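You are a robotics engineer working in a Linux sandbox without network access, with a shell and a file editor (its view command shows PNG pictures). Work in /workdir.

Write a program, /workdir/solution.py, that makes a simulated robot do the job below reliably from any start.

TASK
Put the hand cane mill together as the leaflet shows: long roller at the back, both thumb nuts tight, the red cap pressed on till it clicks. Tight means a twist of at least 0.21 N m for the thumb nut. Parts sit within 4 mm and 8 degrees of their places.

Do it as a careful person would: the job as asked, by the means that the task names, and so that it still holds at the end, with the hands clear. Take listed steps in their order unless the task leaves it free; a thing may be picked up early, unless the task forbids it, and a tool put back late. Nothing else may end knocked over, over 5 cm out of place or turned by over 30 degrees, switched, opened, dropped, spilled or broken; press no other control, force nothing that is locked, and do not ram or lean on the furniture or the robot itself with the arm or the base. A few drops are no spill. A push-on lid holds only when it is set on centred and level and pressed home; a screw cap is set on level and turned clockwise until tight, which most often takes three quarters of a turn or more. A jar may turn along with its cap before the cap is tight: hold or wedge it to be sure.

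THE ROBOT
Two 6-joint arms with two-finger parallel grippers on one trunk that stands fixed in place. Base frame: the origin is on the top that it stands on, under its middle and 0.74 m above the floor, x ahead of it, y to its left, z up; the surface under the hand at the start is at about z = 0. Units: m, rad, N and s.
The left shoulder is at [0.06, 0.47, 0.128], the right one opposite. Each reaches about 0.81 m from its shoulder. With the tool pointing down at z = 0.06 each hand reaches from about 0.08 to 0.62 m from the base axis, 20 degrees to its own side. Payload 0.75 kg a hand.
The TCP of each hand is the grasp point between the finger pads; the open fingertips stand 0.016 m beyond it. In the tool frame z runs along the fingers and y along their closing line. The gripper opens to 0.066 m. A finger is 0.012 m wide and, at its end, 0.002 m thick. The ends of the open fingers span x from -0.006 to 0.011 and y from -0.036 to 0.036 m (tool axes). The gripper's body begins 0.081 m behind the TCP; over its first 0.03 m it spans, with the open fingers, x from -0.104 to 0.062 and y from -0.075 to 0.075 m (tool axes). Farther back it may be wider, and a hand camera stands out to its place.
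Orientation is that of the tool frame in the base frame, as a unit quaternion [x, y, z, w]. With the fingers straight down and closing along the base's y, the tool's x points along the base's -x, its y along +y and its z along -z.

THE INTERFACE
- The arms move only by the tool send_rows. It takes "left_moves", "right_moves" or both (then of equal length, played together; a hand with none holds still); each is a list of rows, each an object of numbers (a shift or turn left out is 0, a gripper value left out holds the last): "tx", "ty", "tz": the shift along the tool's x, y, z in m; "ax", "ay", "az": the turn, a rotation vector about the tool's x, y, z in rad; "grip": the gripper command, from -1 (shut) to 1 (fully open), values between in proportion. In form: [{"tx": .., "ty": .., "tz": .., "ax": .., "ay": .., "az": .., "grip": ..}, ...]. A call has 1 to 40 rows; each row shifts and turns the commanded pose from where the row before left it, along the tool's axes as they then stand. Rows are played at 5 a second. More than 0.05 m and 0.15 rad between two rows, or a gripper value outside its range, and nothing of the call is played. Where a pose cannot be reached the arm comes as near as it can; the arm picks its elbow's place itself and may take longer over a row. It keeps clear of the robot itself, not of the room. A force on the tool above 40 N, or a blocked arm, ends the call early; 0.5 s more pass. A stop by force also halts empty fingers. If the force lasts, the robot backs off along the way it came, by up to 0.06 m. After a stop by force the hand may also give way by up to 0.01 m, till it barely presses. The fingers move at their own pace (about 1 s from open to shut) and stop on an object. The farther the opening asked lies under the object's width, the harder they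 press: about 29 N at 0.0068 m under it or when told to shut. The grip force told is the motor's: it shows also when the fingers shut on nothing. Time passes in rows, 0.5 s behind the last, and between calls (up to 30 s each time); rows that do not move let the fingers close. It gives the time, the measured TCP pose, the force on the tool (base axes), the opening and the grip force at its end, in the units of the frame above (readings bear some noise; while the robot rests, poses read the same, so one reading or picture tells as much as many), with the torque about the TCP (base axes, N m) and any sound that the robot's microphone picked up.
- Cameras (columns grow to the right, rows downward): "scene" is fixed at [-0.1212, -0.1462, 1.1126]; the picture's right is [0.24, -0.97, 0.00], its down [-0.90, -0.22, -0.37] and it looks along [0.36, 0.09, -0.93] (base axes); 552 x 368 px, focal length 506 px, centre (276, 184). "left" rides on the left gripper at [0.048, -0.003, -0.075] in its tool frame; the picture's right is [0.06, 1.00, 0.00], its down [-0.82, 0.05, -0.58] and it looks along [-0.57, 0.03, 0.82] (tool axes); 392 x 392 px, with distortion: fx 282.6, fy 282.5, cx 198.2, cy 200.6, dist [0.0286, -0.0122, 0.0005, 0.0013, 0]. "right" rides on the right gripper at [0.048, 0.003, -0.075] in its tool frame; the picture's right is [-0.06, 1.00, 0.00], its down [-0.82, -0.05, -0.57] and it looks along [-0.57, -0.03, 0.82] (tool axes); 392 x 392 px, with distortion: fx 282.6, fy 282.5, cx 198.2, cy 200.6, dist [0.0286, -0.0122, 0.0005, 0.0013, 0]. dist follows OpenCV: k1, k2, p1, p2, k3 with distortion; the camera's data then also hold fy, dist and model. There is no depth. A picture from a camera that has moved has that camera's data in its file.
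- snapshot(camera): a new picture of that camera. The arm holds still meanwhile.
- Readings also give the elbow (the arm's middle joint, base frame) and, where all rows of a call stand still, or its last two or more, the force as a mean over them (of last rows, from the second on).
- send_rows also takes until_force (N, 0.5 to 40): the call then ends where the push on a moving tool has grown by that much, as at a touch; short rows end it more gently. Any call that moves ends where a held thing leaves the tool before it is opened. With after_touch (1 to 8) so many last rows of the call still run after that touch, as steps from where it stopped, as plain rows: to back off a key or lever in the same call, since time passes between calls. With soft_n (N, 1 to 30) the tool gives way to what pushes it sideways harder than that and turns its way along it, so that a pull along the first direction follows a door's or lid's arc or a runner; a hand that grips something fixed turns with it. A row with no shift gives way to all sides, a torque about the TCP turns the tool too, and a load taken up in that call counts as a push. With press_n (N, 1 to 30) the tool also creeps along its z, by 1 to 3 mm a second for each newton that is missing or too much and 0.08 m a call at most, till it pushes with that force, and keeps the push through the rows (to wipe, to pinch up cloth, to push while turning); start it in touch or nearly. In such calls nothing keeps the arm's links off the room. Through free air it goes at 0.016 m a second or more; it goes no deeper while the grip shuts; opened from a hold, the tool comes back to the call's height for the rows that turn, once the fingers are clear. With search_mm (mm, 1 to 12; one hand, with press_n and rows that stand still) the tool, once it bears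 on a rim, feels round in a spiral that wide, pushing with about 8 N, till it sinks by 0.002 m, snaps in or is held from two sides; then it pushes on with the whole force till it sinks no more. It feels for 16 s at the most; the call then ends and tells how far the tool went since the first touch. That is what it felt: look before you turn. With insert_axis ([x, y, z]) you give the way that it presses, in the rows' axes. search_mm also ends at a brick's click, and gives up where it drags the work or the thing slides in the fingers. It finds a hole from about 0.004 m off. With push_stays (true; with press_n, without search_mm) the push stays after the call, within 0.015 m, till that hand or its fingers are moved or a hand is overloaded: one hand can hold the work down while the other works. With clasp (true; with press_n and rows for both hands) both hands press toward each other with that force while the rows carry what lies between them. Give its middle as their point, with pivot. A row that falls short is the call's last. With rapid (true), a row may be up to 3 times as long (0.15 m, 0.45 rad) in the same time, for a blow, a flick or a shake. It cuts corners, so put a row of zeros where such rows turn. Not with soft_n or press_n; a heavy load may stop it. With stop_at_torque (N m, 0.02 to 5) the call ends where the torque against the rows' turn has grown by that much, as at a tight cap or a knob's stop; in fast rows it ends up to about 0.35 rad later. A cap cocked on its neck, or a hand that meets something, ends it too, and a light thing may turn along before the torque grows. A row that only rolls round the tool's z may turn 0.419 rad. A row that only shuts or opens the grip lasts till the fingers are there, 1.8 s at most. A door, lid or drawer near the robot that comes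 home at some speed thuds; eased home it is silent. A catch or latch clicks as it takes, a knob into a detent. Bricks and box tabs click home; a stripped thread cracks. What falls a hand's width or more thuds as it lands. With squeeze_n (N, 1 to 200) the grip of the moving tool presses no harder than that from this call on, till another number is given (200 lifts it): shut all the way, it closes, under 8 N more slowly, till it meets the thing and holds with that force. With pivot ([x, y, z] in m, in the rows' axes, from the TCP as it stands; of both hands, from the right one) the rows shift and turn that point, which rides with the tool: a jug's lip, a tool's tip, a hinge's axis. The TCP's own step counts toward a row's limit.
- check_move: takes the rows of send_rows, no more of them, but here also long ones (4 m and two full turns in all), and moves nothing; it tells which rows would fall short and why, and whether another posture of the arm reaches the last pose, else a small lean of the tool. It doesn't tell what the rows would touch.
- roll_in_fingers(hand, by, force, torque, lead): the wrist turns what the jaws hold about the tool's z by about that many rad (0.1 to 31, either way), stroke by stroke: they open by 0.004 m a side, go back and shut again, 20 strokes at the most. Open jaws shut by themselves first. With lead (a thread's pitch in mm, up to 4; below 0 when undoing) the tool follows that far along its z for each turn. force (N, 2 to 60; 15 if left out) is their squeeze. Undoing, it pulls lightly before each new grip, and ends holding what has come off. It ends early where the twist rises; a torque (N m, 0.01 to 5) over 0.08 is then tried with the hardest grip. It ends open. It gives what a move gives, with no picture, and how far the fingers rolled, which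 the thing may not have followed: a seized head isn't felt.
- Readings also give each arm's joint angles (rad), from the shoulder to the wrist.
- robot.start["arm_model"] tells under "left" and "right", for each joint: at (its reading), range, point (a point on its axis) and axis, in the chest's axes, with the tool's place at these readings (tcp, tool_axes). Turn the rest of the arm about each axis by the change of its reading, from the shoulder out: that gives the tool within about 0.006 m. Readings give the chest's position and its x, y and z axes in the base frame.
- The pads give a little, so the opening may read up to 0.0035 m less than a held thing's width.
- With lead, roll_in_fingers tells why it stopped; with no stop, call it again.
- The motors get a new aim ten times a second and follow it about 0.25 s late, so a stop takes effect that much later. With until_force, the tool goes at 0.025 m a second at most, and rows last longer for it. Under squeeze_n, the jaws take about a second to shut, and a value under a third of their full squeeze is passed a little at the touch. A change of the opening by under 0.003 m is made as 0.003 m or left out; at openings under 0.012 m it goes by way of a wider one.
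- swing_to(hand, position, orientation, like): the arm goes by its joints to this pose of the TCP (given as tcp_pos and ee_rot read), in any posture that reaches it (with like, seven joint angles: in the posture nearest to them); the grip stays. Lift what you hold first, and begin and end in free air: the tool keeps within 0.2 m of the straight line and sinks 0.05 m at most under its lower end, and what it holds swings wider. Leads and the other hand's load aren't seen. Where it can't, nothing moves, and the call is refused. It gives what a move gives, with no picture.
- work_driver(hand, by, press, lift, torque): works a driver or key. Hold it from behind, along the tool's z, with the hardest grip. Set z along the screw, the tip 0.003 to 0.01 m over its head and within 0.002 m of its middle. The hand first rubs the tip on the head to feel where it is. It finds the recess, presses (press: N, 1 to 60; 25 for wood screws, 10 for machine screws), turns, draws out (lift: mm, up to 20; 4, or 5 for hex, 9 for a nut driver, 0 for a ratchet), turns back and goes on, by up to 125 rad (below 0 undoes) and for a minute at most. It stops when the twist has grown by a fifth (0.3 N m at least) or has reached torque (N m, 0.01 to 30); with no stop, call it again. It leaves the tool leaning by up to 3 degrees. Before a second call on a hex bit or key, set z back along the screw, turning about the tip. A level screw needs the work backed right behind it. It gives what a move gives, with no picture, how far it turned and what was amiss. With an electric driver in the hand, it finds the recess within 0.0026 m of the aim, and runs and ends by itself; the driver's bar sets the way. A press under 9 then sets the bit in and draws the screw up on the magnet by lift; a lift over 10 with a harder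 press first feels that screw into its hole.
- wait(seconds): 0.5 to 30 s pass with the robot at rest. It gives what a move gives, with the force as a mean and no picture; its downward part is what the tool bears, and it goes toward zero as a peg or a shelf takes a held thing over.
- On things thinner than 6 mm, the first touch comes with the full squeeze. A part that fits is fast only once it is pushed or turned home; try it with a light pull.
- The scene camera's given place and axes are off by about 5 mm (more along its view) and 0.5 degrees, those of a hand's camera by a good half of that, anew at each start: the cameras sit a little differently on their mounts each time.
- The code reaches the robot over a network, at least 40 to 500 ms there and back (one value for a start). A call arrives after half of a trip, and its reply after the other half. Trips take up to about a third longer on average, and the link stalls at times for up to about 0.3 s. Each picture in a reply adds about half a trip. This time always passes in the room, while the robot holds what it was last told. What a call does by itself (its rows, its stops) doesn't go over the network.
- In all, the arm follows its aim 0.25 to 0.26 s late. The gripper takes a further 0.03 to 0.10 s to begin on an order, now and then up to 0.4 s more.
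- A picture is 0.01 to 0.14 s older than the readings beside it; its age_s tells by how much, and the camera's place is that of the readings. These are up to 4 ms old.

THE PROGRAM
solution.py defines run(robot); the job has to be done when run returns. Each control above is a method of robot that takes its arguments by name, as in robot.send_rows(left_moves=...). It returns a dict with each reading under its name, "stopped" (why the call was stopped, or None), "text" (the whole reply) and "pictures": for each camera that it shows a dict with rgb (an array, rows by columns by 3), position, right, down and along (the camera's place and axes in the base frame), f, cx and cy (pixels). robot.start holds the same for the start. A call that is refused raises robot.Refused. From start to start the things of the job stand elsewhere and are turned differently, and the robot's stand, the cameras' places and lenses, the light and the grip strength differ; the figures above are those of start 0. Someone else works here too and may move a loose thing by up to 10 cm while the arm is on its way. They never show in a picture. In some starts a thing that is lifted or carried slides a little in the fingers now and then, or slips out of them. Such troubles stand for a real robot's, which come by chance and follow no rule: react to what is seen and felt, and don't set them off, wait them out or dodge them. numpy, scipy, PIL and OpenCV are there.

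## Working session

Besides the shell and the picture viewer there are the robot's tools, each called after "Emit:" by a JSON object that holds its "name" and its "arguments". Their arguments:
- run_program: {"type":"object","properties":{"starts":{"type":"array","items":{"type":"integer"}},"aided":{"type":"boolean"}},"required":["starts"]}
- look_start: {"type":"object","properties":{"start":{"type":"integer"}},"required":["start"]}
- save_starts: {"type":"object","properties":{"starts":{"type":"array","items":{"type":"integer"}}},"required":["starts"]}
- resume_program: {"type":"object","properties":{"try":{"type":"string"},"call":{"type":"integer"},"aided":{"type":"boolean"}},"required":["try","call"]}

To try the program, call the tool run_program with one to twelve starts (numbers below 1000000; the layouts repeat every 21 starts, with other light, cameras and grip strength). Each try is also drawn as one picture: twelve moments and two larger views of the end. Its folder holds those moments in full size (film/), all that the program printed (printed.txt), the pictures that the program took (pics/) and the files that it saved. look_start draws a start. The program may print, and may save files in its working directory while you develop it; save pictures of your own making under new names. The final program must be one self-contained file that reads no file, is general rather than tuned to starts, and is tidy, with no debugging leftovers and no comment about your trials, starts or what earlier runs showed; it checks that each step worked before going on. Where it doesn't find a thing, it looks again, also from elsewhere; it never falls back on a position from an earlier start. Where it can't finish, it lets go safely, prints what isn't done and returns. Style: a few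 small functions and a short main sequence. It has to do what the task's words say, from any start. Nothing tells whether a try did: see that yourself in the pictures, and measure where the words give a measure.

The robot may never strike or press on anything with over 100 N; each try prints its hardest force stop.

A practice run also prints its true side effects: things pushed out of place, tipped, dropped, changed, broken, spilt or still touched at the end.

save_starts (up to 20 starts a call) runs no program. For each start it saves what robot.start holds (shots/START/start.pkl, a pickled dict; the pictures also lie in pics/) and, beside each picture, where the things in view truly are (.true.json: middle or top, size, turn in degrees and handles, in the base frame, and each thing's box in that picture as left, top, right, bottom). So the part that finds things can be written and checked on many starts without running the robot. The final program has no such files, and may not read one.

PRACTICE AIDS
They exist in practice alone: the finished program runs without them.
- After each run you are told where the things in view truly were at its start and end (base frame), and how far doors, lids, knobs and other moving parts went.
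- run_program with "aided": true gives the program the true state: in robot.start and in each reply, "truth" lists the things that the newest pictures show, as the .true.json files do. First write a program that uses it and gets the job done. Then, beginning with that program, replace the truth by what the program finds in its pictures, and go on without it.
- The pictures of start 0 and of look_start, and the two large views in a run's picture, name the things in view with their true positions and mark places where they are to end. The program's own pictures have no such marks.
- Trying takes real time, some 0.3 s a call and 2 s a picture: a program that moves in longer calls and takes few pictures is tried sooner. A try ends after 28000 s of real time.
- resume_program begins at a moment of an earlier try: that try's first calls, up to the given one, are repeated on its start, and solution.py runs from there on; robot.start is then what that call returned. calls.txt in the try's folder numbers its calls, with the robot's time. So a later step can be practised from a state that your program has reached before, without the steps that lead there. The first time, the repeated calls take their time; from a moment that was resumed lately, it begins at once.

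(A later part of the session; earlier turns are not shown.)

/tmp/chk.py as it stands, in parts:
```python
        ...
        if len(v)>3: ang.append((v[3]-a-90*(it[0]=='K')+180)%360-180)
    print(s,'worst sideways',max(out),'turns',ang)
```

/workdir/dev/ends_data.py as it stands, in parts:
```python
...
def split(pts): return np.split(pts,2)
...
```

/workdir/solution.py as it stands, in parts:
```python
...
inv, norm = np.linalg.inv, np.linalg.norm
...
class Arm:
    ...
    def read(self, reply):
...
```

Emit:
{"name": "run_program", "arguments": {"starts": [117,128,129,130,131,132,133,134,135,136,137,138]}}

```text
start 117: the program ran to its end; ended at 1967 s after 1032 calls; force stops 0; side effects: none; picture: runs/058_start117/film.png
truly, at the start (base frame, m): mill foot middle [0.208, 0.029, 0.061], turned -86.0 degrees; bush middle [0.341, 0.159, 0.011], turned -161.0 degrees; long roller middle [0.532, 0.371, 0.07], turned 20.0 degrees; drive gear middle [0.303, -0.182, 0.012], turned 52.0 degrees; bush middle [0.215, 0.281, 0.011], turned -150.0 degrees; short roller middle [0.411, 0.504, 0.052], turned 128.0 degrees; gear middle [0.457, -0.054, 0.008], turned -122.0 degrees; bush middle [0.491, 0.437, 0.011], turned 105.0 degrees; short roller middle [0.404, 0.238, 0.059], turned -87.0 degrees; gear middle [0.142, -0.327, 0.008], turned -58.0 degrees; spacer middle [0.456, 0.043, 0.034], turned -179.0 degrees; spacer middle [0.349, -0.046, 0.034], turned 53.0 degrees; strainer cup middle [0.109, 0.262, 0.015], turned -22.0 degrees; bearing plate middle [0.405, -0.26, 0.018], turned -79.0 degrees; crank middle [0.218, -0.408, 0.032], turned 81.0 degrees; thumb nut middle [0.226, -0.165, 0.008], turned 51.0 degrees
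truly, at the end (base frame, m): mill foot middle [0.208, 0.029, 0.061], turned -86.0 degrees; drive gear middle [0.24, 0.031, 0.122], turned 94.0 degrees; short roller middle [0.213, 0.069, 0.073], turned 20.0 degrees; gear middle [0.213, 0.069, 0.117], turned -70.0 degrees; short roller middle [0.22, -0.011, 0.073], turned -160.0 degrees; gear middle [0.22, -0.01, 0.117], turned -70.0 degrees; strainer cup middle [0.184, 0.026, 0.031], turned 23.0 degrees; bearing plate middle [0.228, 0.03, 0.103], turned -86.0 degrees; crank middle [0.277, 0.034, 0.164], turned 4.0 degrees; thumb nut middle [0.219, 0.135, 0.115], turned -143.0 degrees; thumb nut middle [0.235, -0.075, 0.115], turned 74.0 degrees; crank cap middle [0.24, 0.031, 0.159], turned -36.0 degrees; roller block middle [0.398, 0.319, 0.013], turned -88.0 degrees; plate rest middle [0.404, -0.26, 0.007], turned -79.0 degrees
Trouble with the bush: the bush is not where it should be.
The mill is put together.

start 128: the program ran to its end; ended at 2248 s after 1088 calls; force stops 0; side effects: none; picture: runs/058_start128/film.png
truly, at the start (base frame, m): mill foot middle [0.265, 0.056, 0.061], turned -94.0 degrees; bush middle [0.398, -0.049, 0.011], turned -22.0 degrees; long roller middle [0.47, 0.342, 0.07], turned 164.0 degrees; drive gear middle [0.277, -0.279, 0.012], turned 80.0 degrees; bush middle [0.287, 0.333, 0.011], turned -63.0 degrees; short roller middle [0.554, 0.37, 0.052], turned 95.0 degrees; gear middle [0.034, -0.114, 0.008], turned 13.0 degrees; bush middle [0.173, 0.396, 0.011], turned -124.0 degrees; short roller middle [0.219, 0.252, 0.052], turned -6.0 degrees; gear middle [0.257, -0.467, 0.008], turned -113.0 degrees; spacer middle [0.139, 0.164, 0.034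], turned 12.0 degrees; spacer middle [0.236, 0.304, 0.034], turned 5.0 degrees; strainer cup middle [0.427, 0.075, 0.015], turned 86.0 degrees; bearing plate middle [0.391, -0.329, 0.018], turned -94.0 degrees; crank middle [0.249, -0.343, 0.032], turned 176.0 degrees; thumb nut middle [0.349, -0.157, 0.008], turned -8.0 degrees
truly, at the end (base frame, m): mill foot middle [0.266, 0.056, 0.061], turned -94.0 degrees; drive gear middle [0.296, 0.054, 0.122], turned 87.0 degrees; short roller middle [0.275, 0.095, 0.073], turned 42.0 degrees; gear middle [0.275, 0.095, 0.117], turned 42.0 degrees; short roller middle [0.271, 0.016, 0.073], turned 41.0 degrees; gear middle [0.271, 0.016, 0.117], turned -49.0 degrees; strainer cup middle [0.241, 0.058, 0.031], turned 102.0 degrees; bearing plate middle [0.285, 0.055, 0.103], turned -94.0 degrees; crank middle [0.334, 0.051, 0.164], turned -5.0 degrees; thumb nut middle [0.291, 0.16, 0.115], turned 12.0 degrees; thumb nut middle [0.278, -0.05, 0.115], turned -109.0 degrees; crank cap middle [0.297, 0.054, 0.159], turned 66.0 degrees; roller block middle [0.4, 0.33, 0.013], turned -90.0 degrees; plate rest middle [0.391, -0.329, 0.007], turned -94.0 degrees
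Trouble with the bush: the bush is not where it should be.
Trouble with the bush: the bush has shifted too far in the fingers.
The mill is put together.

start 129: the program ran to its end; ended at 1971 s after 1021 calls; force stops 0; side effects: none; picture: runs/058_start129/film.png
truly, at the start (base frame, m): mill foot middle [0.136, -0.05, 0.061], turned -91.0 degrees; bush middle [0.275, 0.146, 0.011], turned -87.0 degrees; long roller middle [0.363, 0.215, 0.077], turned -82.0 degrees; drive gear middle [0.326, -0.15, 0.012], turned 90.0 degrees; bush middle [0.128, 0.249, 0.011], turned 102.0 degrees; short roller middle [0.462, 0.328, 0.022], turned 94.0 degrees; gear middle [0.502, -0.273, 0.008], turned -62.0 degrees; bush middle [0.181, 0.189, 0.011], turned 89.0 degrees; short roller middle [0.419, 0.025, 0.052], turned 21.0 degrees; gear middle [0.206, -0.394, 0.008], turned 73.0 degrees; spacer middle [0.498, 0.313, 0.034], turned -21.0 degrees; spacer middle [0.43, 0.448, 0.034], turned 89.0 degrees; strainer cup middle [0.207, 0.361, 0.015], turned 77.0 degrees; bearing plate middle [0.405, -0.325, 0.018], turned -90.0 degrees; crank middle [0.277, -0.26, 0.032], turned -111.0 degrees; thumb nut middle [0.251, -0.146, 0.008], turned -76.0 degrees
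truly, at the end (base frame, m): mill foot middle [0.136, -0.05, 0.061], turned -91.0 degrees; drive gear middle [0.167, -0.051, 0.122], turned 89.0 degrees; short roller middle [0.144, -0.091, 0.073], turned -16.0 degrees; gear middle [0.143, -0.09, 0.117], turned -15.0 degrees; short roller middle [0.144, -0.011, 0.073], turned 14.0 degrees; gear middle [0.145, -0.011, 0.117], turned -166.0 degrees; strainer cup middle [0.112, -0.05, 0.031], turned 91.0 degrees; bearing plate middle [0.155, -0.051, 0.103], turned -91.0 degrees; crank middle [0.205, -0.052, 0.164], turned -1.0 degrees; thumb nut middle [0.157, 0.054, 0.115], turned -161.0 degrees; thumb nut middle [0.153, -0.156, 0.115], turned -111.0 degrees; crank cap middle [0.168, -0.051, 0.159], turned -46.0 degrees; plate rest middle [0.405, -0.325, 0.007], turned -90.0 degrees; roller block middle [0.362, 0.217, 0.013], turned -82.0 degrees
The mill is put together.

start 130: the program ran to its end; ended at 2612 s after 1279 calls; force stops 0; side effects: none; picture: runs/058_start130/film.png
truly, at the start (base frame, m): mill foot middle [0.27, -0.034, 0.061], turned -96.0 degrees; bush middle [0.057, 0.221, 0.011], turned -6.0 degrees; long roller middle [0.529, 0.205, 0.07], turned 50.0 degrees; drive gear middle [0.48, -0.389, 0.012], turned -10.0 degrees; bush middle [0.395, 0.409, 0.011], turned -79.0 degrees; short roller middle [0.534, 0.288, 0.052], turned -133.0 degrees; gear middle [0.239, -0.231, 0.008], turned -106.0 degrees; bush middle [0.119, 0.348, 0.011], turned -15.0 degrees; short roller middle [0.451, 0.055, 0.052], turned -141.0 degrees; spacer middle [0.486, -0.004, 0.034], turned 99.0 degrees; spacer middle [0.439, -0.015, 0.034], turned 159.0 degrees; strainer cup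 middle [0.269, 0.402, 0.015], turned 18.0 degrees; bearing plate middle [0.398, -0.402, 0.018], turned -92.0 degrees; crank middle [0.413, -0.14, 0.032], turned 79.0 degrees; thumb nut middle [0.133, -0.254, 0.008], turned 13.0 degrees; thumb nut middle [0.193, -0.326, 0.008], turned -30.0 degrees
truly, at the end (base frame, m): mill foot middle [0.27, -0.034, 0.061], turned -96.0 degrees; drive gear middle [0.301, -0.037, 0.122], turned 84.0 degrees; short roller middle [0.281, 0.005, 0.073], turned -170.0 degrees; gear middle [0.282, 0.005, 0.117], turned -80.0 degrees; short roller middle [0.273, -0.075, 0.073], turned -170.0 degrees; gear middle [0.273, -0.075, 0.117], turned 99.0 degrees; strainer cup middle [0.245, -0.031, 0.031], turned -11.0 degrees; bearing plate middle [0.289, -0.037, 0.103], turned -96.0 degrees; crank middle [0.338, -0.041, 0.164], turned -6.0 degrees; thumb nut middle [0.299, 0.069, 0.115], turned 2.0 degrees; thumb nut middle [0.278, -0.14, 0.115], turned -23.0 degrees; crank cap middle [0.301, -0.038, 0.159], turned -169.0 degrees; plate rest middle [0.398, -0.402, 0.007], turned -92.0 degrees; roller block middle [0.4, 0.23, 0.013], turned -90.0 degrees
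Trouble with the bush: the bush has shifted too far in the fingers.
Trouble with the spacer: the spacer is not where it should be.
Trouble with the nut: the nut is not where it should be.
The mill is put together.

start 131: the program ran to its end; ended at 2067 s after 1014 calls; force stops 0; side effects: none; picture: runs/058_start131/film.png
truly, at the start (base frame, m): mill foot middle [0.195, -0.002, 0.061], turned -109.0 degrees; bush middle [0.04, 0.172, 0.011], turned 49.0 degrees; long roller middle [0.566, 0.262, 0.07], turned 44.0 degrees; drive gear middle [0.369, -0.029, 0.012], turned 73.0 degrees; bush middle [0.435, 0.008, 0.011], turned -83.0 degrees; short roller middle [0.323, 0.493, 0.052], turned -22.0 degrees; gear middle [0.186, -0.405, 0.008], turned -179.0 degrees; bush middle [0.221, 0.336, 0.011], turned -63.0 degrees; short roller middle [0.366, 0.059, 0.022], turned -14.0 degrees; spacer middle [0.251, 0.259, 0.034], turned 50.0 degrees; spacer middle [0.459, 0.237, 0.034], turned 20.0 degrees; strainer cup middle [0.283, 0.355, 0.015], turned -106.0 degrees; bearing plate middle [0.436, -0.246, 0.018], turned -93.0 degrees; crank middle [0.226, -0.555, 0.032], turned 70.0 degrees; thumb nut middle [0.207, -0.216, 0.008], turned -77.0 degrees; thumb nut middle [0.286, -0.26, 0.008], turned 7.0 degrees
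truly, at the end (base frame, m): mill foot middle [0.195, -0.002, 0.061], turned -109.0 degrees; drive gear middle [0.224, -0.012, 0.122], turned 71.0 degrees; short roller middle [0.216, 0.033, 0.073], turned -64.0 degrees; gear middle [0.216, 0.033, 0.117], turned 116.0 degrees; short roller middle [0.189, -0.043, 0.073], turned 26.0 degrees; gear middle [0.19, -0.042, 0.117], turned -154.0 degrees; strainer cup middle [0.172, 0.005, 0.031], turned -137.0 degrees; bearing plate middle [0.213, -0.008, 0.103], turned -109.0 degrees; crank middle [0.26, -0.024, 0.164], turned -19.0 degrees; thumb nut middle [0.248, 0.091, 0.115], turned -160.0 degrees; thumb nut middle [0.179, -0.108, 0.115], turned 27.0 degrees; crank cap middle [0.224, -0.012, 0.159], turned 131.0 degrees; roller block middle [0.372, 0.256, 0.013], turned -83.0 degrees
The mill is put together.

start 132: the program ran to its end; ended at 2214 s after 998 calls; force stops 0; side effects: none; picture: runs/058_start132/film.png
truly, at the start (base frame, m): mill foot middle [0.203, -0.033, 0.061], turned -57.0 degrees; bush middle [0.446, 0.055, 0.011], turned 2.0 degrees; long roller middle [0.23, 0.356, 0.07], turned 53.0 degrees; drive gear middle [0.428, -0.072, 0.012], turned 179.0 degrees; bush middle [0.389, 0.001, 0.011], turned -83.0 degrees; short roller middle [0.359, 0.453, 0.052], turned -135.0 degrees; gear middle [0.318, -0.491, 0.008], turned 112.0 degrees; bush middle [0.102, 0.192, 0.011], turned -152.0 degrees; short roller middle [0.279, 0.188, 0.052], turned 49.0 degrees; gear middle [0.321, -0.249, 0.008], turned 174.0 degrees; spacer middle [0.391, 0.112, 0.034], turned -25.0 degrees; spacer middle [0.137, 0.285, 0.034], turned 65.0 degrees; strainer cup middle [0.46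, 0.112, 0.015], turned 113.0 degrees; bearing plate middle [0.418, -0.269, 0.018], turned -82.0 degrees; crank middle [0.283, -0.346, 0.032], turned -155.0 degrees; thumb nut middle [0.2, -0.231, 0.008], turned 0.0 degrees
truly, at the end (base frame, m): mill foot middle [0.203, -0.033, 0.061], turned -57.0 degrees; drive gear middle [0.229, -0.016, 0.122], turned -147.0 degrees; short roller middle [0.188, 0.004, 0.073], turned -163.0 degrees; gear middle [0.231, -0.062, 0.117], turned -162.0 degrees; short roller middle [0.231, -0.063, 0.073], turned 18.0 degrees; gear middle [0.188, 0.005, 0.117], turned -72.0 degrees; strainer cup middle [0.182, -0.047, 0.031], turned -38.0 degrees; bearing plate middle [0.22, -0.023, 0.103], turned -57.0 degrees; crank middle [0.26, 0.004, 0.164], turned 33.0 degrees; thumb nut middle [0.276, -0.111, 0.115], turned -23.0 degrees; thumb nut middle [0.163, 0.066, 0.115], turned 78.0 degrees; crank cap middle [0.229, -0.016, 0.159], turned -63.0 degrees; roller block middle [0.4, 0.28, 0.013], turned -90.0 degrees; plate rest middle [0.418, -0.269, 0.007], turned -82.0 degrees
Trouble with the bush: the bush is not where it should be.
The mill is put together.

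start 133: the program ran to its end; ended at 2219 s after 1056 calls; force stops 0; side effects: none; picture: runs/058_start133/film.png
truly, at the start (base frame, m): mill foot middle [0.195, 0.151, 0.061], turned -77.0 degrees; bush middle [0.616, 0.307, 0.011], turned 84.0 degrees; long roller middle [0.537, 0.369, 0.07], turned 99.0 degrees; drive gear middle [0.394, -0.093, 0.012], turned -85.0 degrees; bush middle [0.3, 0.524, 0.011], turned -110.0 degrees; short roller middle [0.507, 0.459, 0.022], turned 91.0 degrees; gear middle [0.401, 0.007, 0.008], turned 172.0 degrees; bush middle [0.192, 0.373, 0.011], turned -9.0 degrees; short roller middle [0.443, 0.148, 0.052], turned 178.0 degrees; gear middle [0.097, -0.315, 0.008], turned 149.0 degrees; spacer middle [0.544, 0.414, 0.01], turned 92.0 degrees; spacer middle [0.394, 0.582, 0.034], turned -125.0 degrees; strainer cup middle [0.379, 0.127, 0.015], turned 30.0 degrees; bearing plate middle [0.433, -0.26, 0.018], turned -91.0 degrees; crank middle [0.301, -0.282, 0.032], turned 38.0 degrees; thumb nut middle [0.116, -0.108, 0.008], turned 118.0 degrees
truly, at the end (base frame, m): mill foot middle [0.195, 0.151, 0.061], turned -77.0 degrees; drive gear middle [0.225, 0.157, 0.122], turned -78.0 degrees; short roller middle [0.211, 0.114, 0.073], turned -63.0 degrees; gear middle [0.211, 0.114, 0.117], turned 117.0 degrees; short roller middle [0.194, 0.192, 0.073], turned 118.0 degrees; gear middle [0.194, 0.191, 0.117], turned 28.0 degrees; strainer cup middle [0.171, 0.145, 0.031], turned 0.0 degrees; bearing plate middle [0.214, 0.156, 0.103], turned -77.0 degrees; crank middle [0.261, 0.166, 0.164], turned 12.0 degrees; thumb nut middle [0.19, 0.258, 0.115], turned 138.0 degrees; thumb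 nut middle [0.237, 0.053, 0.115], turned -47.0 degrees; crank cap middle [0.225, 0.158, 0.159], turned -89.0 degrees; roller block middle [0.4, 0.38, 0.013], turned -90.0 degrees; plate rest middle [0.433, -0.26, 0.007], turned -91.0 degrees
The mill is put together.

start 134: the program ran to its end; ended at 2078 s after 1061 calls; force stops 0; side effects: none; picture: runs/058_start134/film.png
truly, at the start (base frame, m): mill foot middle [0.223, -0.117, 0.061], turned -83.0 degrees; bush middle [0.493, 0.15, 0.011], turned 32.0 degrees; long roller middle [0.387, 0.179, 0.077], turned -90.0 degrees; drive gear middle [0.209, -0.336, 0.012], turned 172.0 degrees; bush middle [0.424, -0.083, 0.011], turned 100.0 degrees; gear middle [0.358, -0.265, 0.008], turned -177.0 degrees; bush middle [0.257, 0.176, 0.011], turned 35.0 degrees; short roller middle [0.277, 0.092, 0.022], turned 90.0 degrees; gear middle [0.315, -0.521, 0.008], turned 10.0 degrees; spacer middle [0.378, -0.027, 0.034], turned 60.0 degrees; spacer middle [0.351, -0.1, 0.034], turned 105.0 degrees; strainer cup middle [0.262, 0.321, 0.015], turned -31.0 degrees; bearing plate middle [0.418, -0.441, 0.018], turned -92.0 degrees; crank middle [0.196, -0.495, 0.032], turned 79.0 degrees; thumb nut middle [0.28, -0.361, 0.008], turned 0.0 degrees; thumb nut middle [0.341, -0.328, 0.008], turned 180.0 degrees
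truly, at the end (base frame, m): mill foot middle [0.224, -0.117, 0.061], turned -83.0 degrees; drive gear middle [0.254, -0.114, 0.122], turned -175.0 degrees; short roller middle [0.227, -0.077, 0.073], turned -159.0 degrees; gear middle [0.235, -0.156, 0.117], turned -158.0 degrees; short roller middle [0.235, -0.157, 0.073], turned 112.0 degrees; gear middle [0.227, -0.077, 0.117], turned 112.0 degrees; strainer cup middle [0.198, -0.121, 0.031], turned -120.0 degrees; bearing plate middle [0.242, -0.116, 0.103], turned -83.0 degrees; crank middle [0.291, -0.11, 0.164], turned 7.0 degrees; thumb nut middle [0.23, -0.011, 0.115], turned 39.0 degrees; thumb nut middle [0.254, -0.22, 0.115], turned -157.0 degrees; crank cap middle [0.254, -0.114, 0.159], turned -176.0 degrees; plate rest middle [0.418, -0.441, 0.007], turned -92.0 degrees
The mill is put together.

start 135: the program ran to its end; ended at 2124 s after 1109 calls; force stops 0; side effects: none; picture: runs/058_start135/film.png
truly, at the start (base frame, m): mill foot middle [0.229, -0.056, 0.061], turned -66.0 degrees; bush middle [0.387, -0.189, 0.011], turned 153.0 degrees; long roller middle [0.4, 0.18, 0.077], turned -90.0 degrees; drive gear middle [0.317, -0.416, 0.012], turned -60.0 degrees; bush middle [0.152, 0.332, 0.011], turned 46.0 degrees; short roller middle [0.4, 0.26, 0.059], turned -90.0 degrees; gear middle [0.299, -0.287, 0.008], turned 133.0 degrees; bush middle [0.49, 0.14, 0.011], turned -157.0 degrees; short roller middle [0.418, 0.014, 0.052], turned 42.0 degrees; gear middle [0.172, -0.564, 0.008], turned 4.0 degrees; spacer middle [0.364, 0.384, 0.034], turned -89.0 degrees; spacer middle [0.32, 0.358, 0.034], turned 132.0 degrees; bearing plate middle [0.442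, -0.446, 0.018], turned -96.0 degrees; crank middle [0.284, -0.617, 0.032], turned 125.0 degrees; thumb nut middle [0.053, -0.196, 0.008], turned -119.0 degrees; crank cap middle [0.312, 0.239, 0.009], turned 84.0 degrees
truly, at the end (base frame, m): mill foot middle [0.229, -0.057, 0.061], turned -66.0 degrees; long roller middle [0.257, -0.045, 0.091], turned -156.0 degrees; drive gear middle [0.257, -0.045, 0.122], turned 24.0 degrees; short roller middle [0.22, -0.018, 0.073], turned -172.0 degrees; gear middle [0.252, -0.09, 0.117], turned 158.0 degrees; short roller middle [0.252, -0.09, 0.073], turned 69.0 degrees; gear middle [0.22, -0.017, 0.117], turned -172.0 degrees; strainer cup middle [0.205, -0.068, 0.031], turned 165.0 degrees; bearing plate middle [0.246, -0.05, 0.103], turned -66.0 degrees; crank middle [0.291, -0.029, 0.164], turned 24.0 degrees; thumb nut middle [0.288, -0.145, 0.115], turned -149.0 degrees; thumb nut middle [0.204, 0.047, 0.115], turned -32.0 degrees; crank cap middle [0.257, -0.045, 0.159], turned 63.0 degrees; plate rest middle [0.443, -0.446, 0.007], turned -96.0 degrees
Trouble with the spacer: the spacer has shifted too far in the fingers.
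Trouble with the spacer: the spacer is not where it should be.
Trouble with the crank: the right arm stopped short.
The mill is put together.

start 136: the program ran to its end; ended at 2160 s after 1002 calls; force stops 0; side effects: none; picture: runs/058_start136/film.png
truly, at the start (base frame, m): mill foot middle [0.209, 0.06, 0.061], turned -87.0 degrees; bush middle [0.334, 0.152, 0.011], turned -72.0 degrees; long roller middle [0.51, 0.429, 0.022], turned -110.0 degrees; drive gear middle [0.115, -0.242, 0.012], turned -118.0 degrees; bush middle [0.415, 0.089, 0.011], turned 112.0 degrees; short roller middle [0.617, 0.448, 0.022], turned -93.0 degrees; gear middle [0.384, 0.013, 0.008], turned -66.0 degrees; bush middle [0.289, 0.275, 0.011], turned -82.0 degrees; short roller middle [0.42, 0.247, 0.052], turned -13.0 degrees; gear middle [0.379, -0.383, 0.008], turned -30.0 degrees; spacer middle [0.275, 0.443, 0.034], turned 9.0 degrees; spacer middle [0.182, 0.29, 0.034], turned 165.0 degrees; strainer cup middle [0.053, 0.29, 0.015], turned 94.0 degrees; bearing plate middle [0.403, -0.204, 0.018], turned -89.0 degrees; thumb nut middle [0.254, -0.153, 0.008], turned -51.0 degrees; thumb nut middle [0.134, -0.169, 0.008], turned -42.0 degrees
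truly, at the end (base frame, m): mill foot middle [0.209, 0.06, 0.061], turned -87.0 degrees; drive gear middle [0.239, 0.061, 0.122], turned -87.0 degrees; short roller middle [0.214, 0.099, 0.073], turned -162.0 degrees; gear middle [0.215, 0.099, 0.117], turned -72.0 degrees; short roller middle [0.219, 0.02, 0.073], turned -72.0 degrees; gear middle [0.219, 0.02, 0.117], turned 18.0 degrees; strainer cup middle [0.184, 0.057, 0.031], turned 155.0 degrees; bearing plate middle [0.227, 0.06, 0.103], turned -87.0 degrees; crank middle [0.276, 0.063, 0.164], turned 3.0 degrees; thumb nut middle [0.234, -0.044, 0.115], turned -61.0 degrees; thumb nut middle [0.222, 0.166, 0.115], turned 129.0 degrees; crank cap middle [0.239, 0.061, 0.159], turned 27.0 degrees; roller block middle [0.395, 0.399, 0.013], turned -89.0 degrees
Trouble with the bush: the bush has shifted too far in the fingers.
The mill is put together.

start 137: the program ran to its end; ended at 2060 s after 1056 calls; force stops 0; side effects: none; picture: runs/058_start137/film.png
truly, at the start (base frame, m): mill foot middle [0.257, -0.112, 0.061], turned -90.0 degrees; bush middle [0.327, 0.063, 0.011], turned -121.0 degrees; long roller middle [0.282, 0.239, 0.07], turned -41.0 degrees; drive gear middle [0.42, -0.093, 0.012], turned -175.0 degrees; bush middle [0.099, 0.346, 0.011], turned 98.0 degrees; short roller middle [0.349, 0.356, 0.052], turned -45.0 degrees; gear middle [0.213, -0.45, 0.008], turned 132.0 degrees; bush middle [0.327, 0.17, 0.011], turned 107.0 degrees; short roller middle [0.47, 0.176, 0.052], turned 65.0 degrees; gear middle [0.348, -0.312, 0.008], turned 61.0 degrees; spacer middle [0.089, 0.058, 0.034], turned 142.0 degrees; spacer middle [0.16, 0.029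, 0.034], turned -90.0 degrees; strainer cup middle [0.124, 0.166, 0.015], turned 69.0 degrees; bearing plate middle [0.338, -0.499, 0.018], turned -98.0 degrees; crank middle [0.232, -0.599, 0.032], turned 60.0 degrees; thumb nut middle [0.154, -0.2, 0.008], turned 91.0 degrees
truly, at the end (base frame, m): mill foot middle [0.257, -0.112, 0.061], turned -90.0 degrees; drive gear middle [0.288, -0.113, 0.122], turned -90.0 degrees; short roller middle [0.265, -0.073, 0.073], turned -75.0 degrees; gear middle [0.265, -0.072, 0.117], turned -165.0 degrees; short roller middle [0.265, -0.152, 0.073], turned 15.0 degrees; gear middle [0.265, -0.152, 0.117], turned 105.0 degrees; strainer cup middle [0.232, -0.113, 0.031], turned 129.0 degrees; bearing plate middle [0.276, -0.113, 0.103], turned -90.0 degrees; crank middle [0.325, -0.112, 0.164], turned 1.0 degrees; thumb nut middle [0.276, -0.007, 0.115], turned 35.0 degrees; thumb nut middle [0.276, -0.217, 0.115], turned -96.0 degrees; crank cap middle [0.288, -0.113, 0.159], turned 90.0 degrees; plate rest middle [0.338, -0.499, 0.007], turned -98.0 degrees
Trouble with the long roller: the long roller is not where it should be.
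The mill is put together.

start 138: the program ran to its end; ended at 1956 s after 1046 calls; force stops 0; side effects: none; picture: runs/058_start138/film.png
truly, at the start (base frame, m): mill foot middle [0.208, 0.029, 0.061], turned -86.0 degrees; bush middle [0.341, 0.159, 0.011], turned -161.0 degrees; long roller middle [0.532, 0.371, 0.07], turned 20.0 degrees; drive gear middle [0.303, -0.182, 0.012], turned 52.0 degrees; bush middle [0.215, 0.281, 0.011], turned -150.0 degrees; short roller middle [0.411, 0.504, 0.052], turned 128.0 degrees; gear middle [0.457, -0.054, 0.008], turned -122.0 degrees; bush middle [0.491, 0.437, 0.011], turned 105.0 degrees; short roller middle [0.404, 0.238, 0.059], turned -87.0 degrees; gear middle [0.142, -0.327, 0.008], turned -58.0 degrees; spacer middle [0.456, 0.043, 0.034], turned -179.0 degrees; spacer middle [0.349, -0.046, 0.034], turned 53.0 degrees; strainer cup middle [0.109, 0.262, 0.015], turned -22.0 degrees; bearing plate middle [0.405, -0.26, 0.018], turned -79.0 degrees; crank middle [0.218, -0.408, 0.032], turned 81.0 degrees; thumb nut middle [0.226, -0.165, 0.008], turned 51.0 degrees
truly, at the end (base frame, m): mill foot middle [0.208, 0.029, 0.061], turned -86.0 degrees; drive gear middle [0.24, 0.032, 0.122], turned 95.0 degrees; short roller middle [0.213, 0.07, 0.073], turned 19.0 degrees; gear middle [0.214, 0.07, 0.117], turned -70.0 degrees; short roller middle [0.22, -0.01, 0.073], turned -160.0 degrees; gear middle [0.22, -0.01, 0.117], turned -70.0 degrees; strainer cup middle [0.184, 0.027, 0.031], turned 23.0 degrees; bearing plate middle [0.228, 0.031, 0.103], turned -86.0 degrees; crank middle [0.277, 0.035, 0.164], turned 5.0 degrees; thumb nut middle [0.235, -0.074,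 0.115], turned 42.0 degrees; thumb nut middle [0.219, 0.135, 0.115], turned -46.0 degrees; crank cap middle [0.24, 0.032, 0.159], turned -52.0 degrees; roller block middle [0.399, 0.318, 0.013], turned -87.0 degrees; plate rest middle [0.405, -0.26, 0.007], turned -79.0 degrees
The mill is put together.
```

```bash
cd /workdir; cmp solution.py dev/built_057.py && cmp solution.py runs/058_start138/solution.py && echo "solution.py is the tested file"; python3 - <<'EOF'
s=open('/tmp/chk.py').read() if __import__('os').path.exists('/tmp/chk.py') else None
import numpy as np
D={117:((208,29,-86),'D240,31,122 S213,69,73 G213,69,117 S220,-11,73 G220,-10,117 U184,26,31 P228,30,103,-86 K277,34,164,4 N219,135,115 N235,-75,115 C240,31,159'),
128:((266,56,-94),'D296,54,122 S275,95,73 G275,95,117 S271,16,73 G271,16,117 U241,58,31 P285,55,103,-94 K334,51,164,-5 N291,160,115 N278,-50,115 C297,54,159'),
129:((136,-50,-91),'D167,-51,122 S144,-91,73 G143,-90,117 S144,-11,73 G145,-11,117 U112,-50,31 P155,-51,103,-91 K205,-52,164,-1 N157,54,115 N153,-156,115 C168,-51,159'),
130:((270,-34,-96),'D301,-37,122 S281,5,73 G282,5,117 S273,-75,73 G273,-75,117 U245,-31,31 P289,-37,103,-96 K338,-41,164,-6 N299,69,115 N278,-140,115 C301,-38,159'),
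131:((195,-2,-109),'D224,-12,122 S216,33,73 G216,33,117 S189,-43,73 G190,-42,117 U172,5,31 P213,-8,103,-109 K260,-24,164,-19 N248,91,115 N179,-108,115 C224,-12,159'),
132:((203,-33,-57),'D229,-16,122 S188,4,73 G231,-62,117 S231,-63,73 G188,5,117 U182,-47,31 P220,-23,103,-57 K260,4,164,33 N276,-111,115 N163,66,115 C229,-16,159'),
133:((195,151,-77),'D225,157,122 S211,114,73 G211,114,117 S194,192,73 G194,191,117 U171,145,31 P214,156,103,-77 K261,166,164,12 N190,258,115 N237,53,115 C225,158,159'),
134:((224,-117,-83),'D254,-114,122 S227,-77,73 G235,-156,117 S235,-157,73 G227,-77,117 U198,-121,31 P242,-116,103,-83 K291,-110,164,7 N230,-11,115 N254,-220,115 C254,-114,159'),
135:((229,-57,-66),'L257,-45,91 D257,-45,122 S220,-18,73 G252,-90,117 S252,-90,73 G220,-17,117 U205,-68,31 P246,-50,103,-66 K291,-29,164,24 N288,-145,115 N204,47,115 C257,-45,159'),
136:((209,60,-87),'D239,61,122 S214,99,73 G215,99,117 S219,20,73 G219,20,117 U184,57,31 P227,60,103,-87 K276,63,164,3 N234,-44,115 N222,166,115 C239,61,159'),
137:((257,-112,-90),'D288,-113,122 S265,-73,73 G265,-72,117 S265,-152,73 G265,-152,117 U232,-113,31 P276,-113,103,-90 K325,-112,164,1 N276,-7,115 N276,-217,115 C288,-113,159'),
138:((208,29,-86),'D240,32,122 S213,70,73 G214,70,117 S220,-10,73 G220,-10,117 U184,27,31 P228,31,103,-86 K277,35,164,5 N235,-74,115 N219,135,115 C240,32,159')}
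B=[(0,22.6),(-39.85,-.45),(39.85,-.45)]
SEAT=dict(L=B[:1],D=B[:1],C=B[:1],S=B[1:],G=B[1:],U=[(0,-33)],P=[(0,11.4)],K=[(0,22.6+36.65)],N=[(-105.3,11.25),(105.3,11.25)])
for s,((x,y,a),txt) in D.items():
    c,n=np.cos(np.radians(a)),np.sin(np.radians(a)); out=[];ang=[]
    for it in txt.split():
        v=list(map(float,it[1:].split(','))); d=np.array(v[:2])-(x,y); p=np.array([c*d[0]+n*d[1],-n*d[0]+c*d[1]-8])
        out.append((round(float(min(np.linalg.norm(p-q) for q in SEAT[it[0]])),1),it[0]))
        if len(v)>3: ang.append((v[3]-a-90*(it[0]=='K')+180)%360-180)
    print(s,'worst sideways',max(out),'turns',ang)
import glob,cv2
ims=[]
for s in D:
    im=cv2.imread(sorted(glob.glob(f'runs/058_start{s}/film/*.png'))[-1]); im=cv2.resize(im,(480,320)); cv2.putText(im,str(s),(5,25),0,.8,(0,255,255),2); ims.append(im)
cv2.imwrite('/tmp/ends058.png',np.vstack([np.hstack(ims[i:i+4]) for i in range(0,12,4)]))
EOF
for s in 130 135 137; do echo "== $s"; grep swing_to runs/058_start$s/calls.txt | cut -d' ' -f1 | tr '\n' ' '; echo; done
```

```text
solution.py is the tested file
117 worst sideways (1.9, 'S') turns [0.0, 0.0]
128 worst sideways (1.6, 'N') turns [0.0, -1.0]
129 worst sideways (1.9, 'K') turns [0.0, 0.0]
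130 worst sideways (1.2, 'N') turns [0.0, 0.0]
131 worst sideways (1.4, 'K') turns [0.0, 0.0]
132 worst sideways (1.2, 'N') turns [0.0, 0.0]
133 worst sideways (0.9, 'D') turns [0.0, -1.0]
134 worst sideways (2.1, 'N') turns [0.0, 0.0]
135 worst sideways (1.5, 'N') turns [0.0, 0.0]
136 worst sideways (1.7, 'U') turns [0.0, 0.0]
137 worst sideways (1.1, 'P') turns [0.0, 1.0]
138 worst sideways (2.3, 'K') turns [0.0, 1.0]
== 130
2 4 604 858 896 993 1036 1277 
== 135
2 4 713 756 800 843 989 1107 
== 137
2 4 330 700 738 788 831 1026 1054 
```

View /tmp/ends058.png

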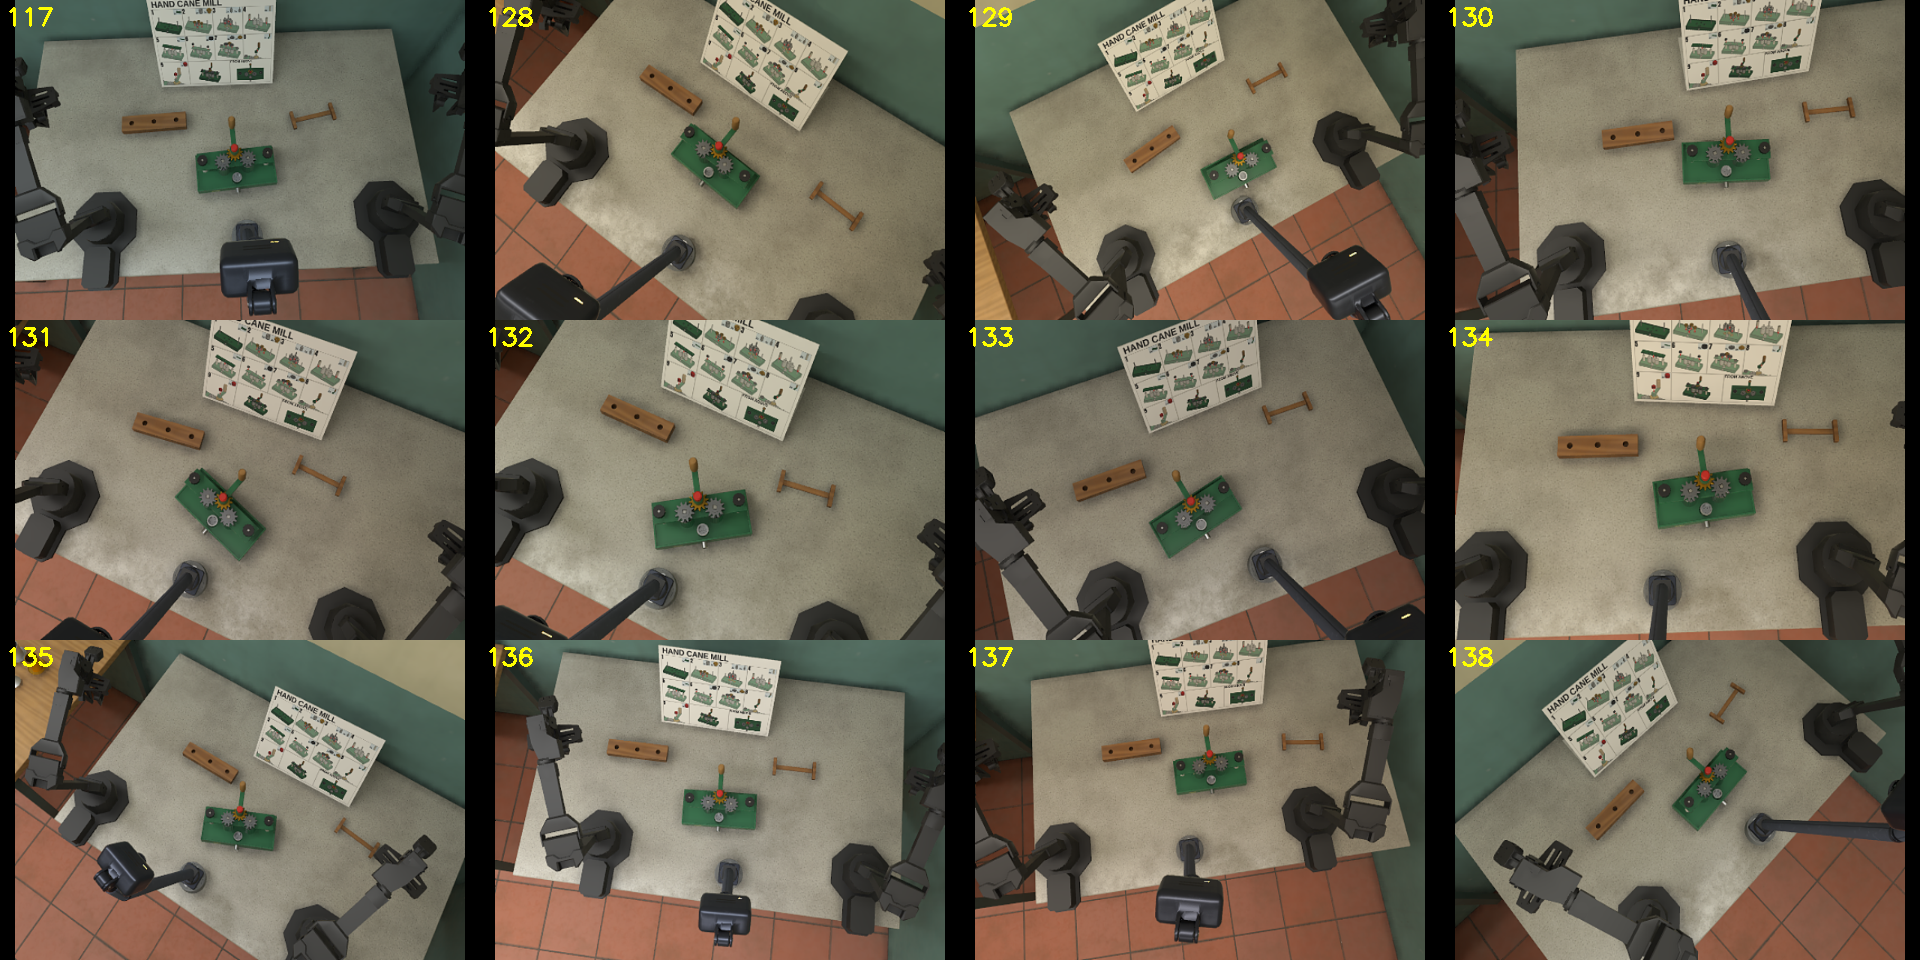

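```bash
cd /workdir; cmp solution.py runs/058_start138/solution.py && echo same; python3 -m py_compile solution.py && echo ok; for d in runs/058_start*; do echo "== $d"; cat $d/printed.txt | head -20; done; cat dev/idx.py
```

```text
same
ok
== runs/058_start117
Trouble with the bush: the bush is not where it should be.
The mill is put together.
== runs/058_start128
Trouble with the bush: the bush is not where it should be.
Trouble with the bush: the bush has shifted too far in the fingers.
The mill is put together.
== runs/058_start129
The mill is put together.
== runs/058_start130
Trouble with the bush: the bush has shifted too far in the fingers.
Trouble with the spacer: the spacer is not where it should be.
Trouble with the nut: the nut is not where it should be.
The mill is put together.
== runs/058_start131
The mill is put together.
== runs/058_start132
Trouble with the bush: the bush is not where it should be.
The mill is put together.
== runs/058_start133
The mill is put together.
== runs/058_start134
The mill is put together.
== runs/058_start135
Trouble with the spacer: the spacer has shifted too far in the fingers.
Trouble with the spacer: the spacer is not where it should be.
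Trouble with the crank: the right arm stopped short.
The mill is put together.
== runs/058_start136
Trouble with the bush: the bush has shifted too far in the fingers.
The mill is put together.
== runs/058_start137
Trouble with the long roller: the long roller is not where it should be.
The mill is put together.
== runs/058_start138
The mill is put together.
import sys,glob,os
r='/workdir/runs/'+sys.argv[1]
P=sorted([p for p in glob.glob(r+'/pics/*.png') if not os.path.basename(p).startswith('000_')],key=lambda p:int(os.path.basename(p).split('_')[0]))
C=[l.split() for l in open(r+'/calls.txt')]
S=[c for c in C if c[3]=='snapshot']
if __name__=='__main__':
    from mont import mont
    import cv2
    a,b=int(sys.argv[2]),int(sys.argv[3]); ims=[]
    sc=float(sys.argv[5]) if len(sys.argv)>5 else .8
    print(len(P),len(S))
    for c,p in zip(S,P):
        if a<=int(c[0])<=b:
            im=cv2.imread(p)
            if im.shape[0]==im.shape[1]: im=im[::-1,::-1].copy()
            else: im=cv2.resize(im,(392,261))
            im=cv2.resize(im,None,fx=sc,fy=sc,interpolation=cv2.INTER_CUBIC); cv2.putText(im,f'c{c[0]} {os.path.basename(p)[:-4]}',(4,14),0,0.5,(0,255,255),1); ims.append(im)
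    mont(ims,'/tmp/a.png',int(sys.argv[4]) if len(sys.argv)>4 else 5,1.0,flip=False)
```

```bash
cd /workdir; for d in runs/058_start*; do echo "== $d $(wc -l < $d/calls.txt)"; grep -n -i -E "thud|left the|leaves|stopped" $d/calls.txt | head -10; done; sed -n 985,1000p runs/058_start135/calls.txt | cut -c1-250; ls runs/058_start135
```

```text
== runs/058_start117 1032
== runs/058_start128 1088
== runs/058_start129 1021
== runs/058_start130 1279
== runs/058_start131 1014
== runs/058_start132 998
== runs/058_start133 1056
== runs/058_start134 1061
== runs/058_start135 1109
== runs/058_start136 1002
== runs/058_start137 1056
== runs/058_start138 1046
985 1868.7 s send_rows
986 1872.1 s send_rows
987 1872.2 s snapshot
988 1874.3 s send_rows
989 1875.0 s swing_to
990 1875.8 s send_rows
991 1878.8 s send_rows
992 1880.4 s send_rows
993 1886.8 s send_rows
994 1886.9 s snapshot
995 1888.9 s send_rows
996 1889.0 s snapshot
997 1892.2 s send_rows
998 1892.3 s snapshot
999 1894.3 s send_rows
1000 1894.4 s snapshot
calls.txt
film
film.png
pics
printed.txt
solution.py
```

```bash
cd /workdir/dev; python3 idx.py 058_start135 960 1050 8 0.55; cp /tmp/a.png /tmp/t135c.png; python3 idx.py 058_start135 440 640 10 0.45; cp /tmp/a.png /tmp/t135s.png; python3 idx.py 058_start137 300 450 10 0.45; cp /tmp/a.png /tmp/t137.png
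```

```text
229 229
229 229
206 206
```

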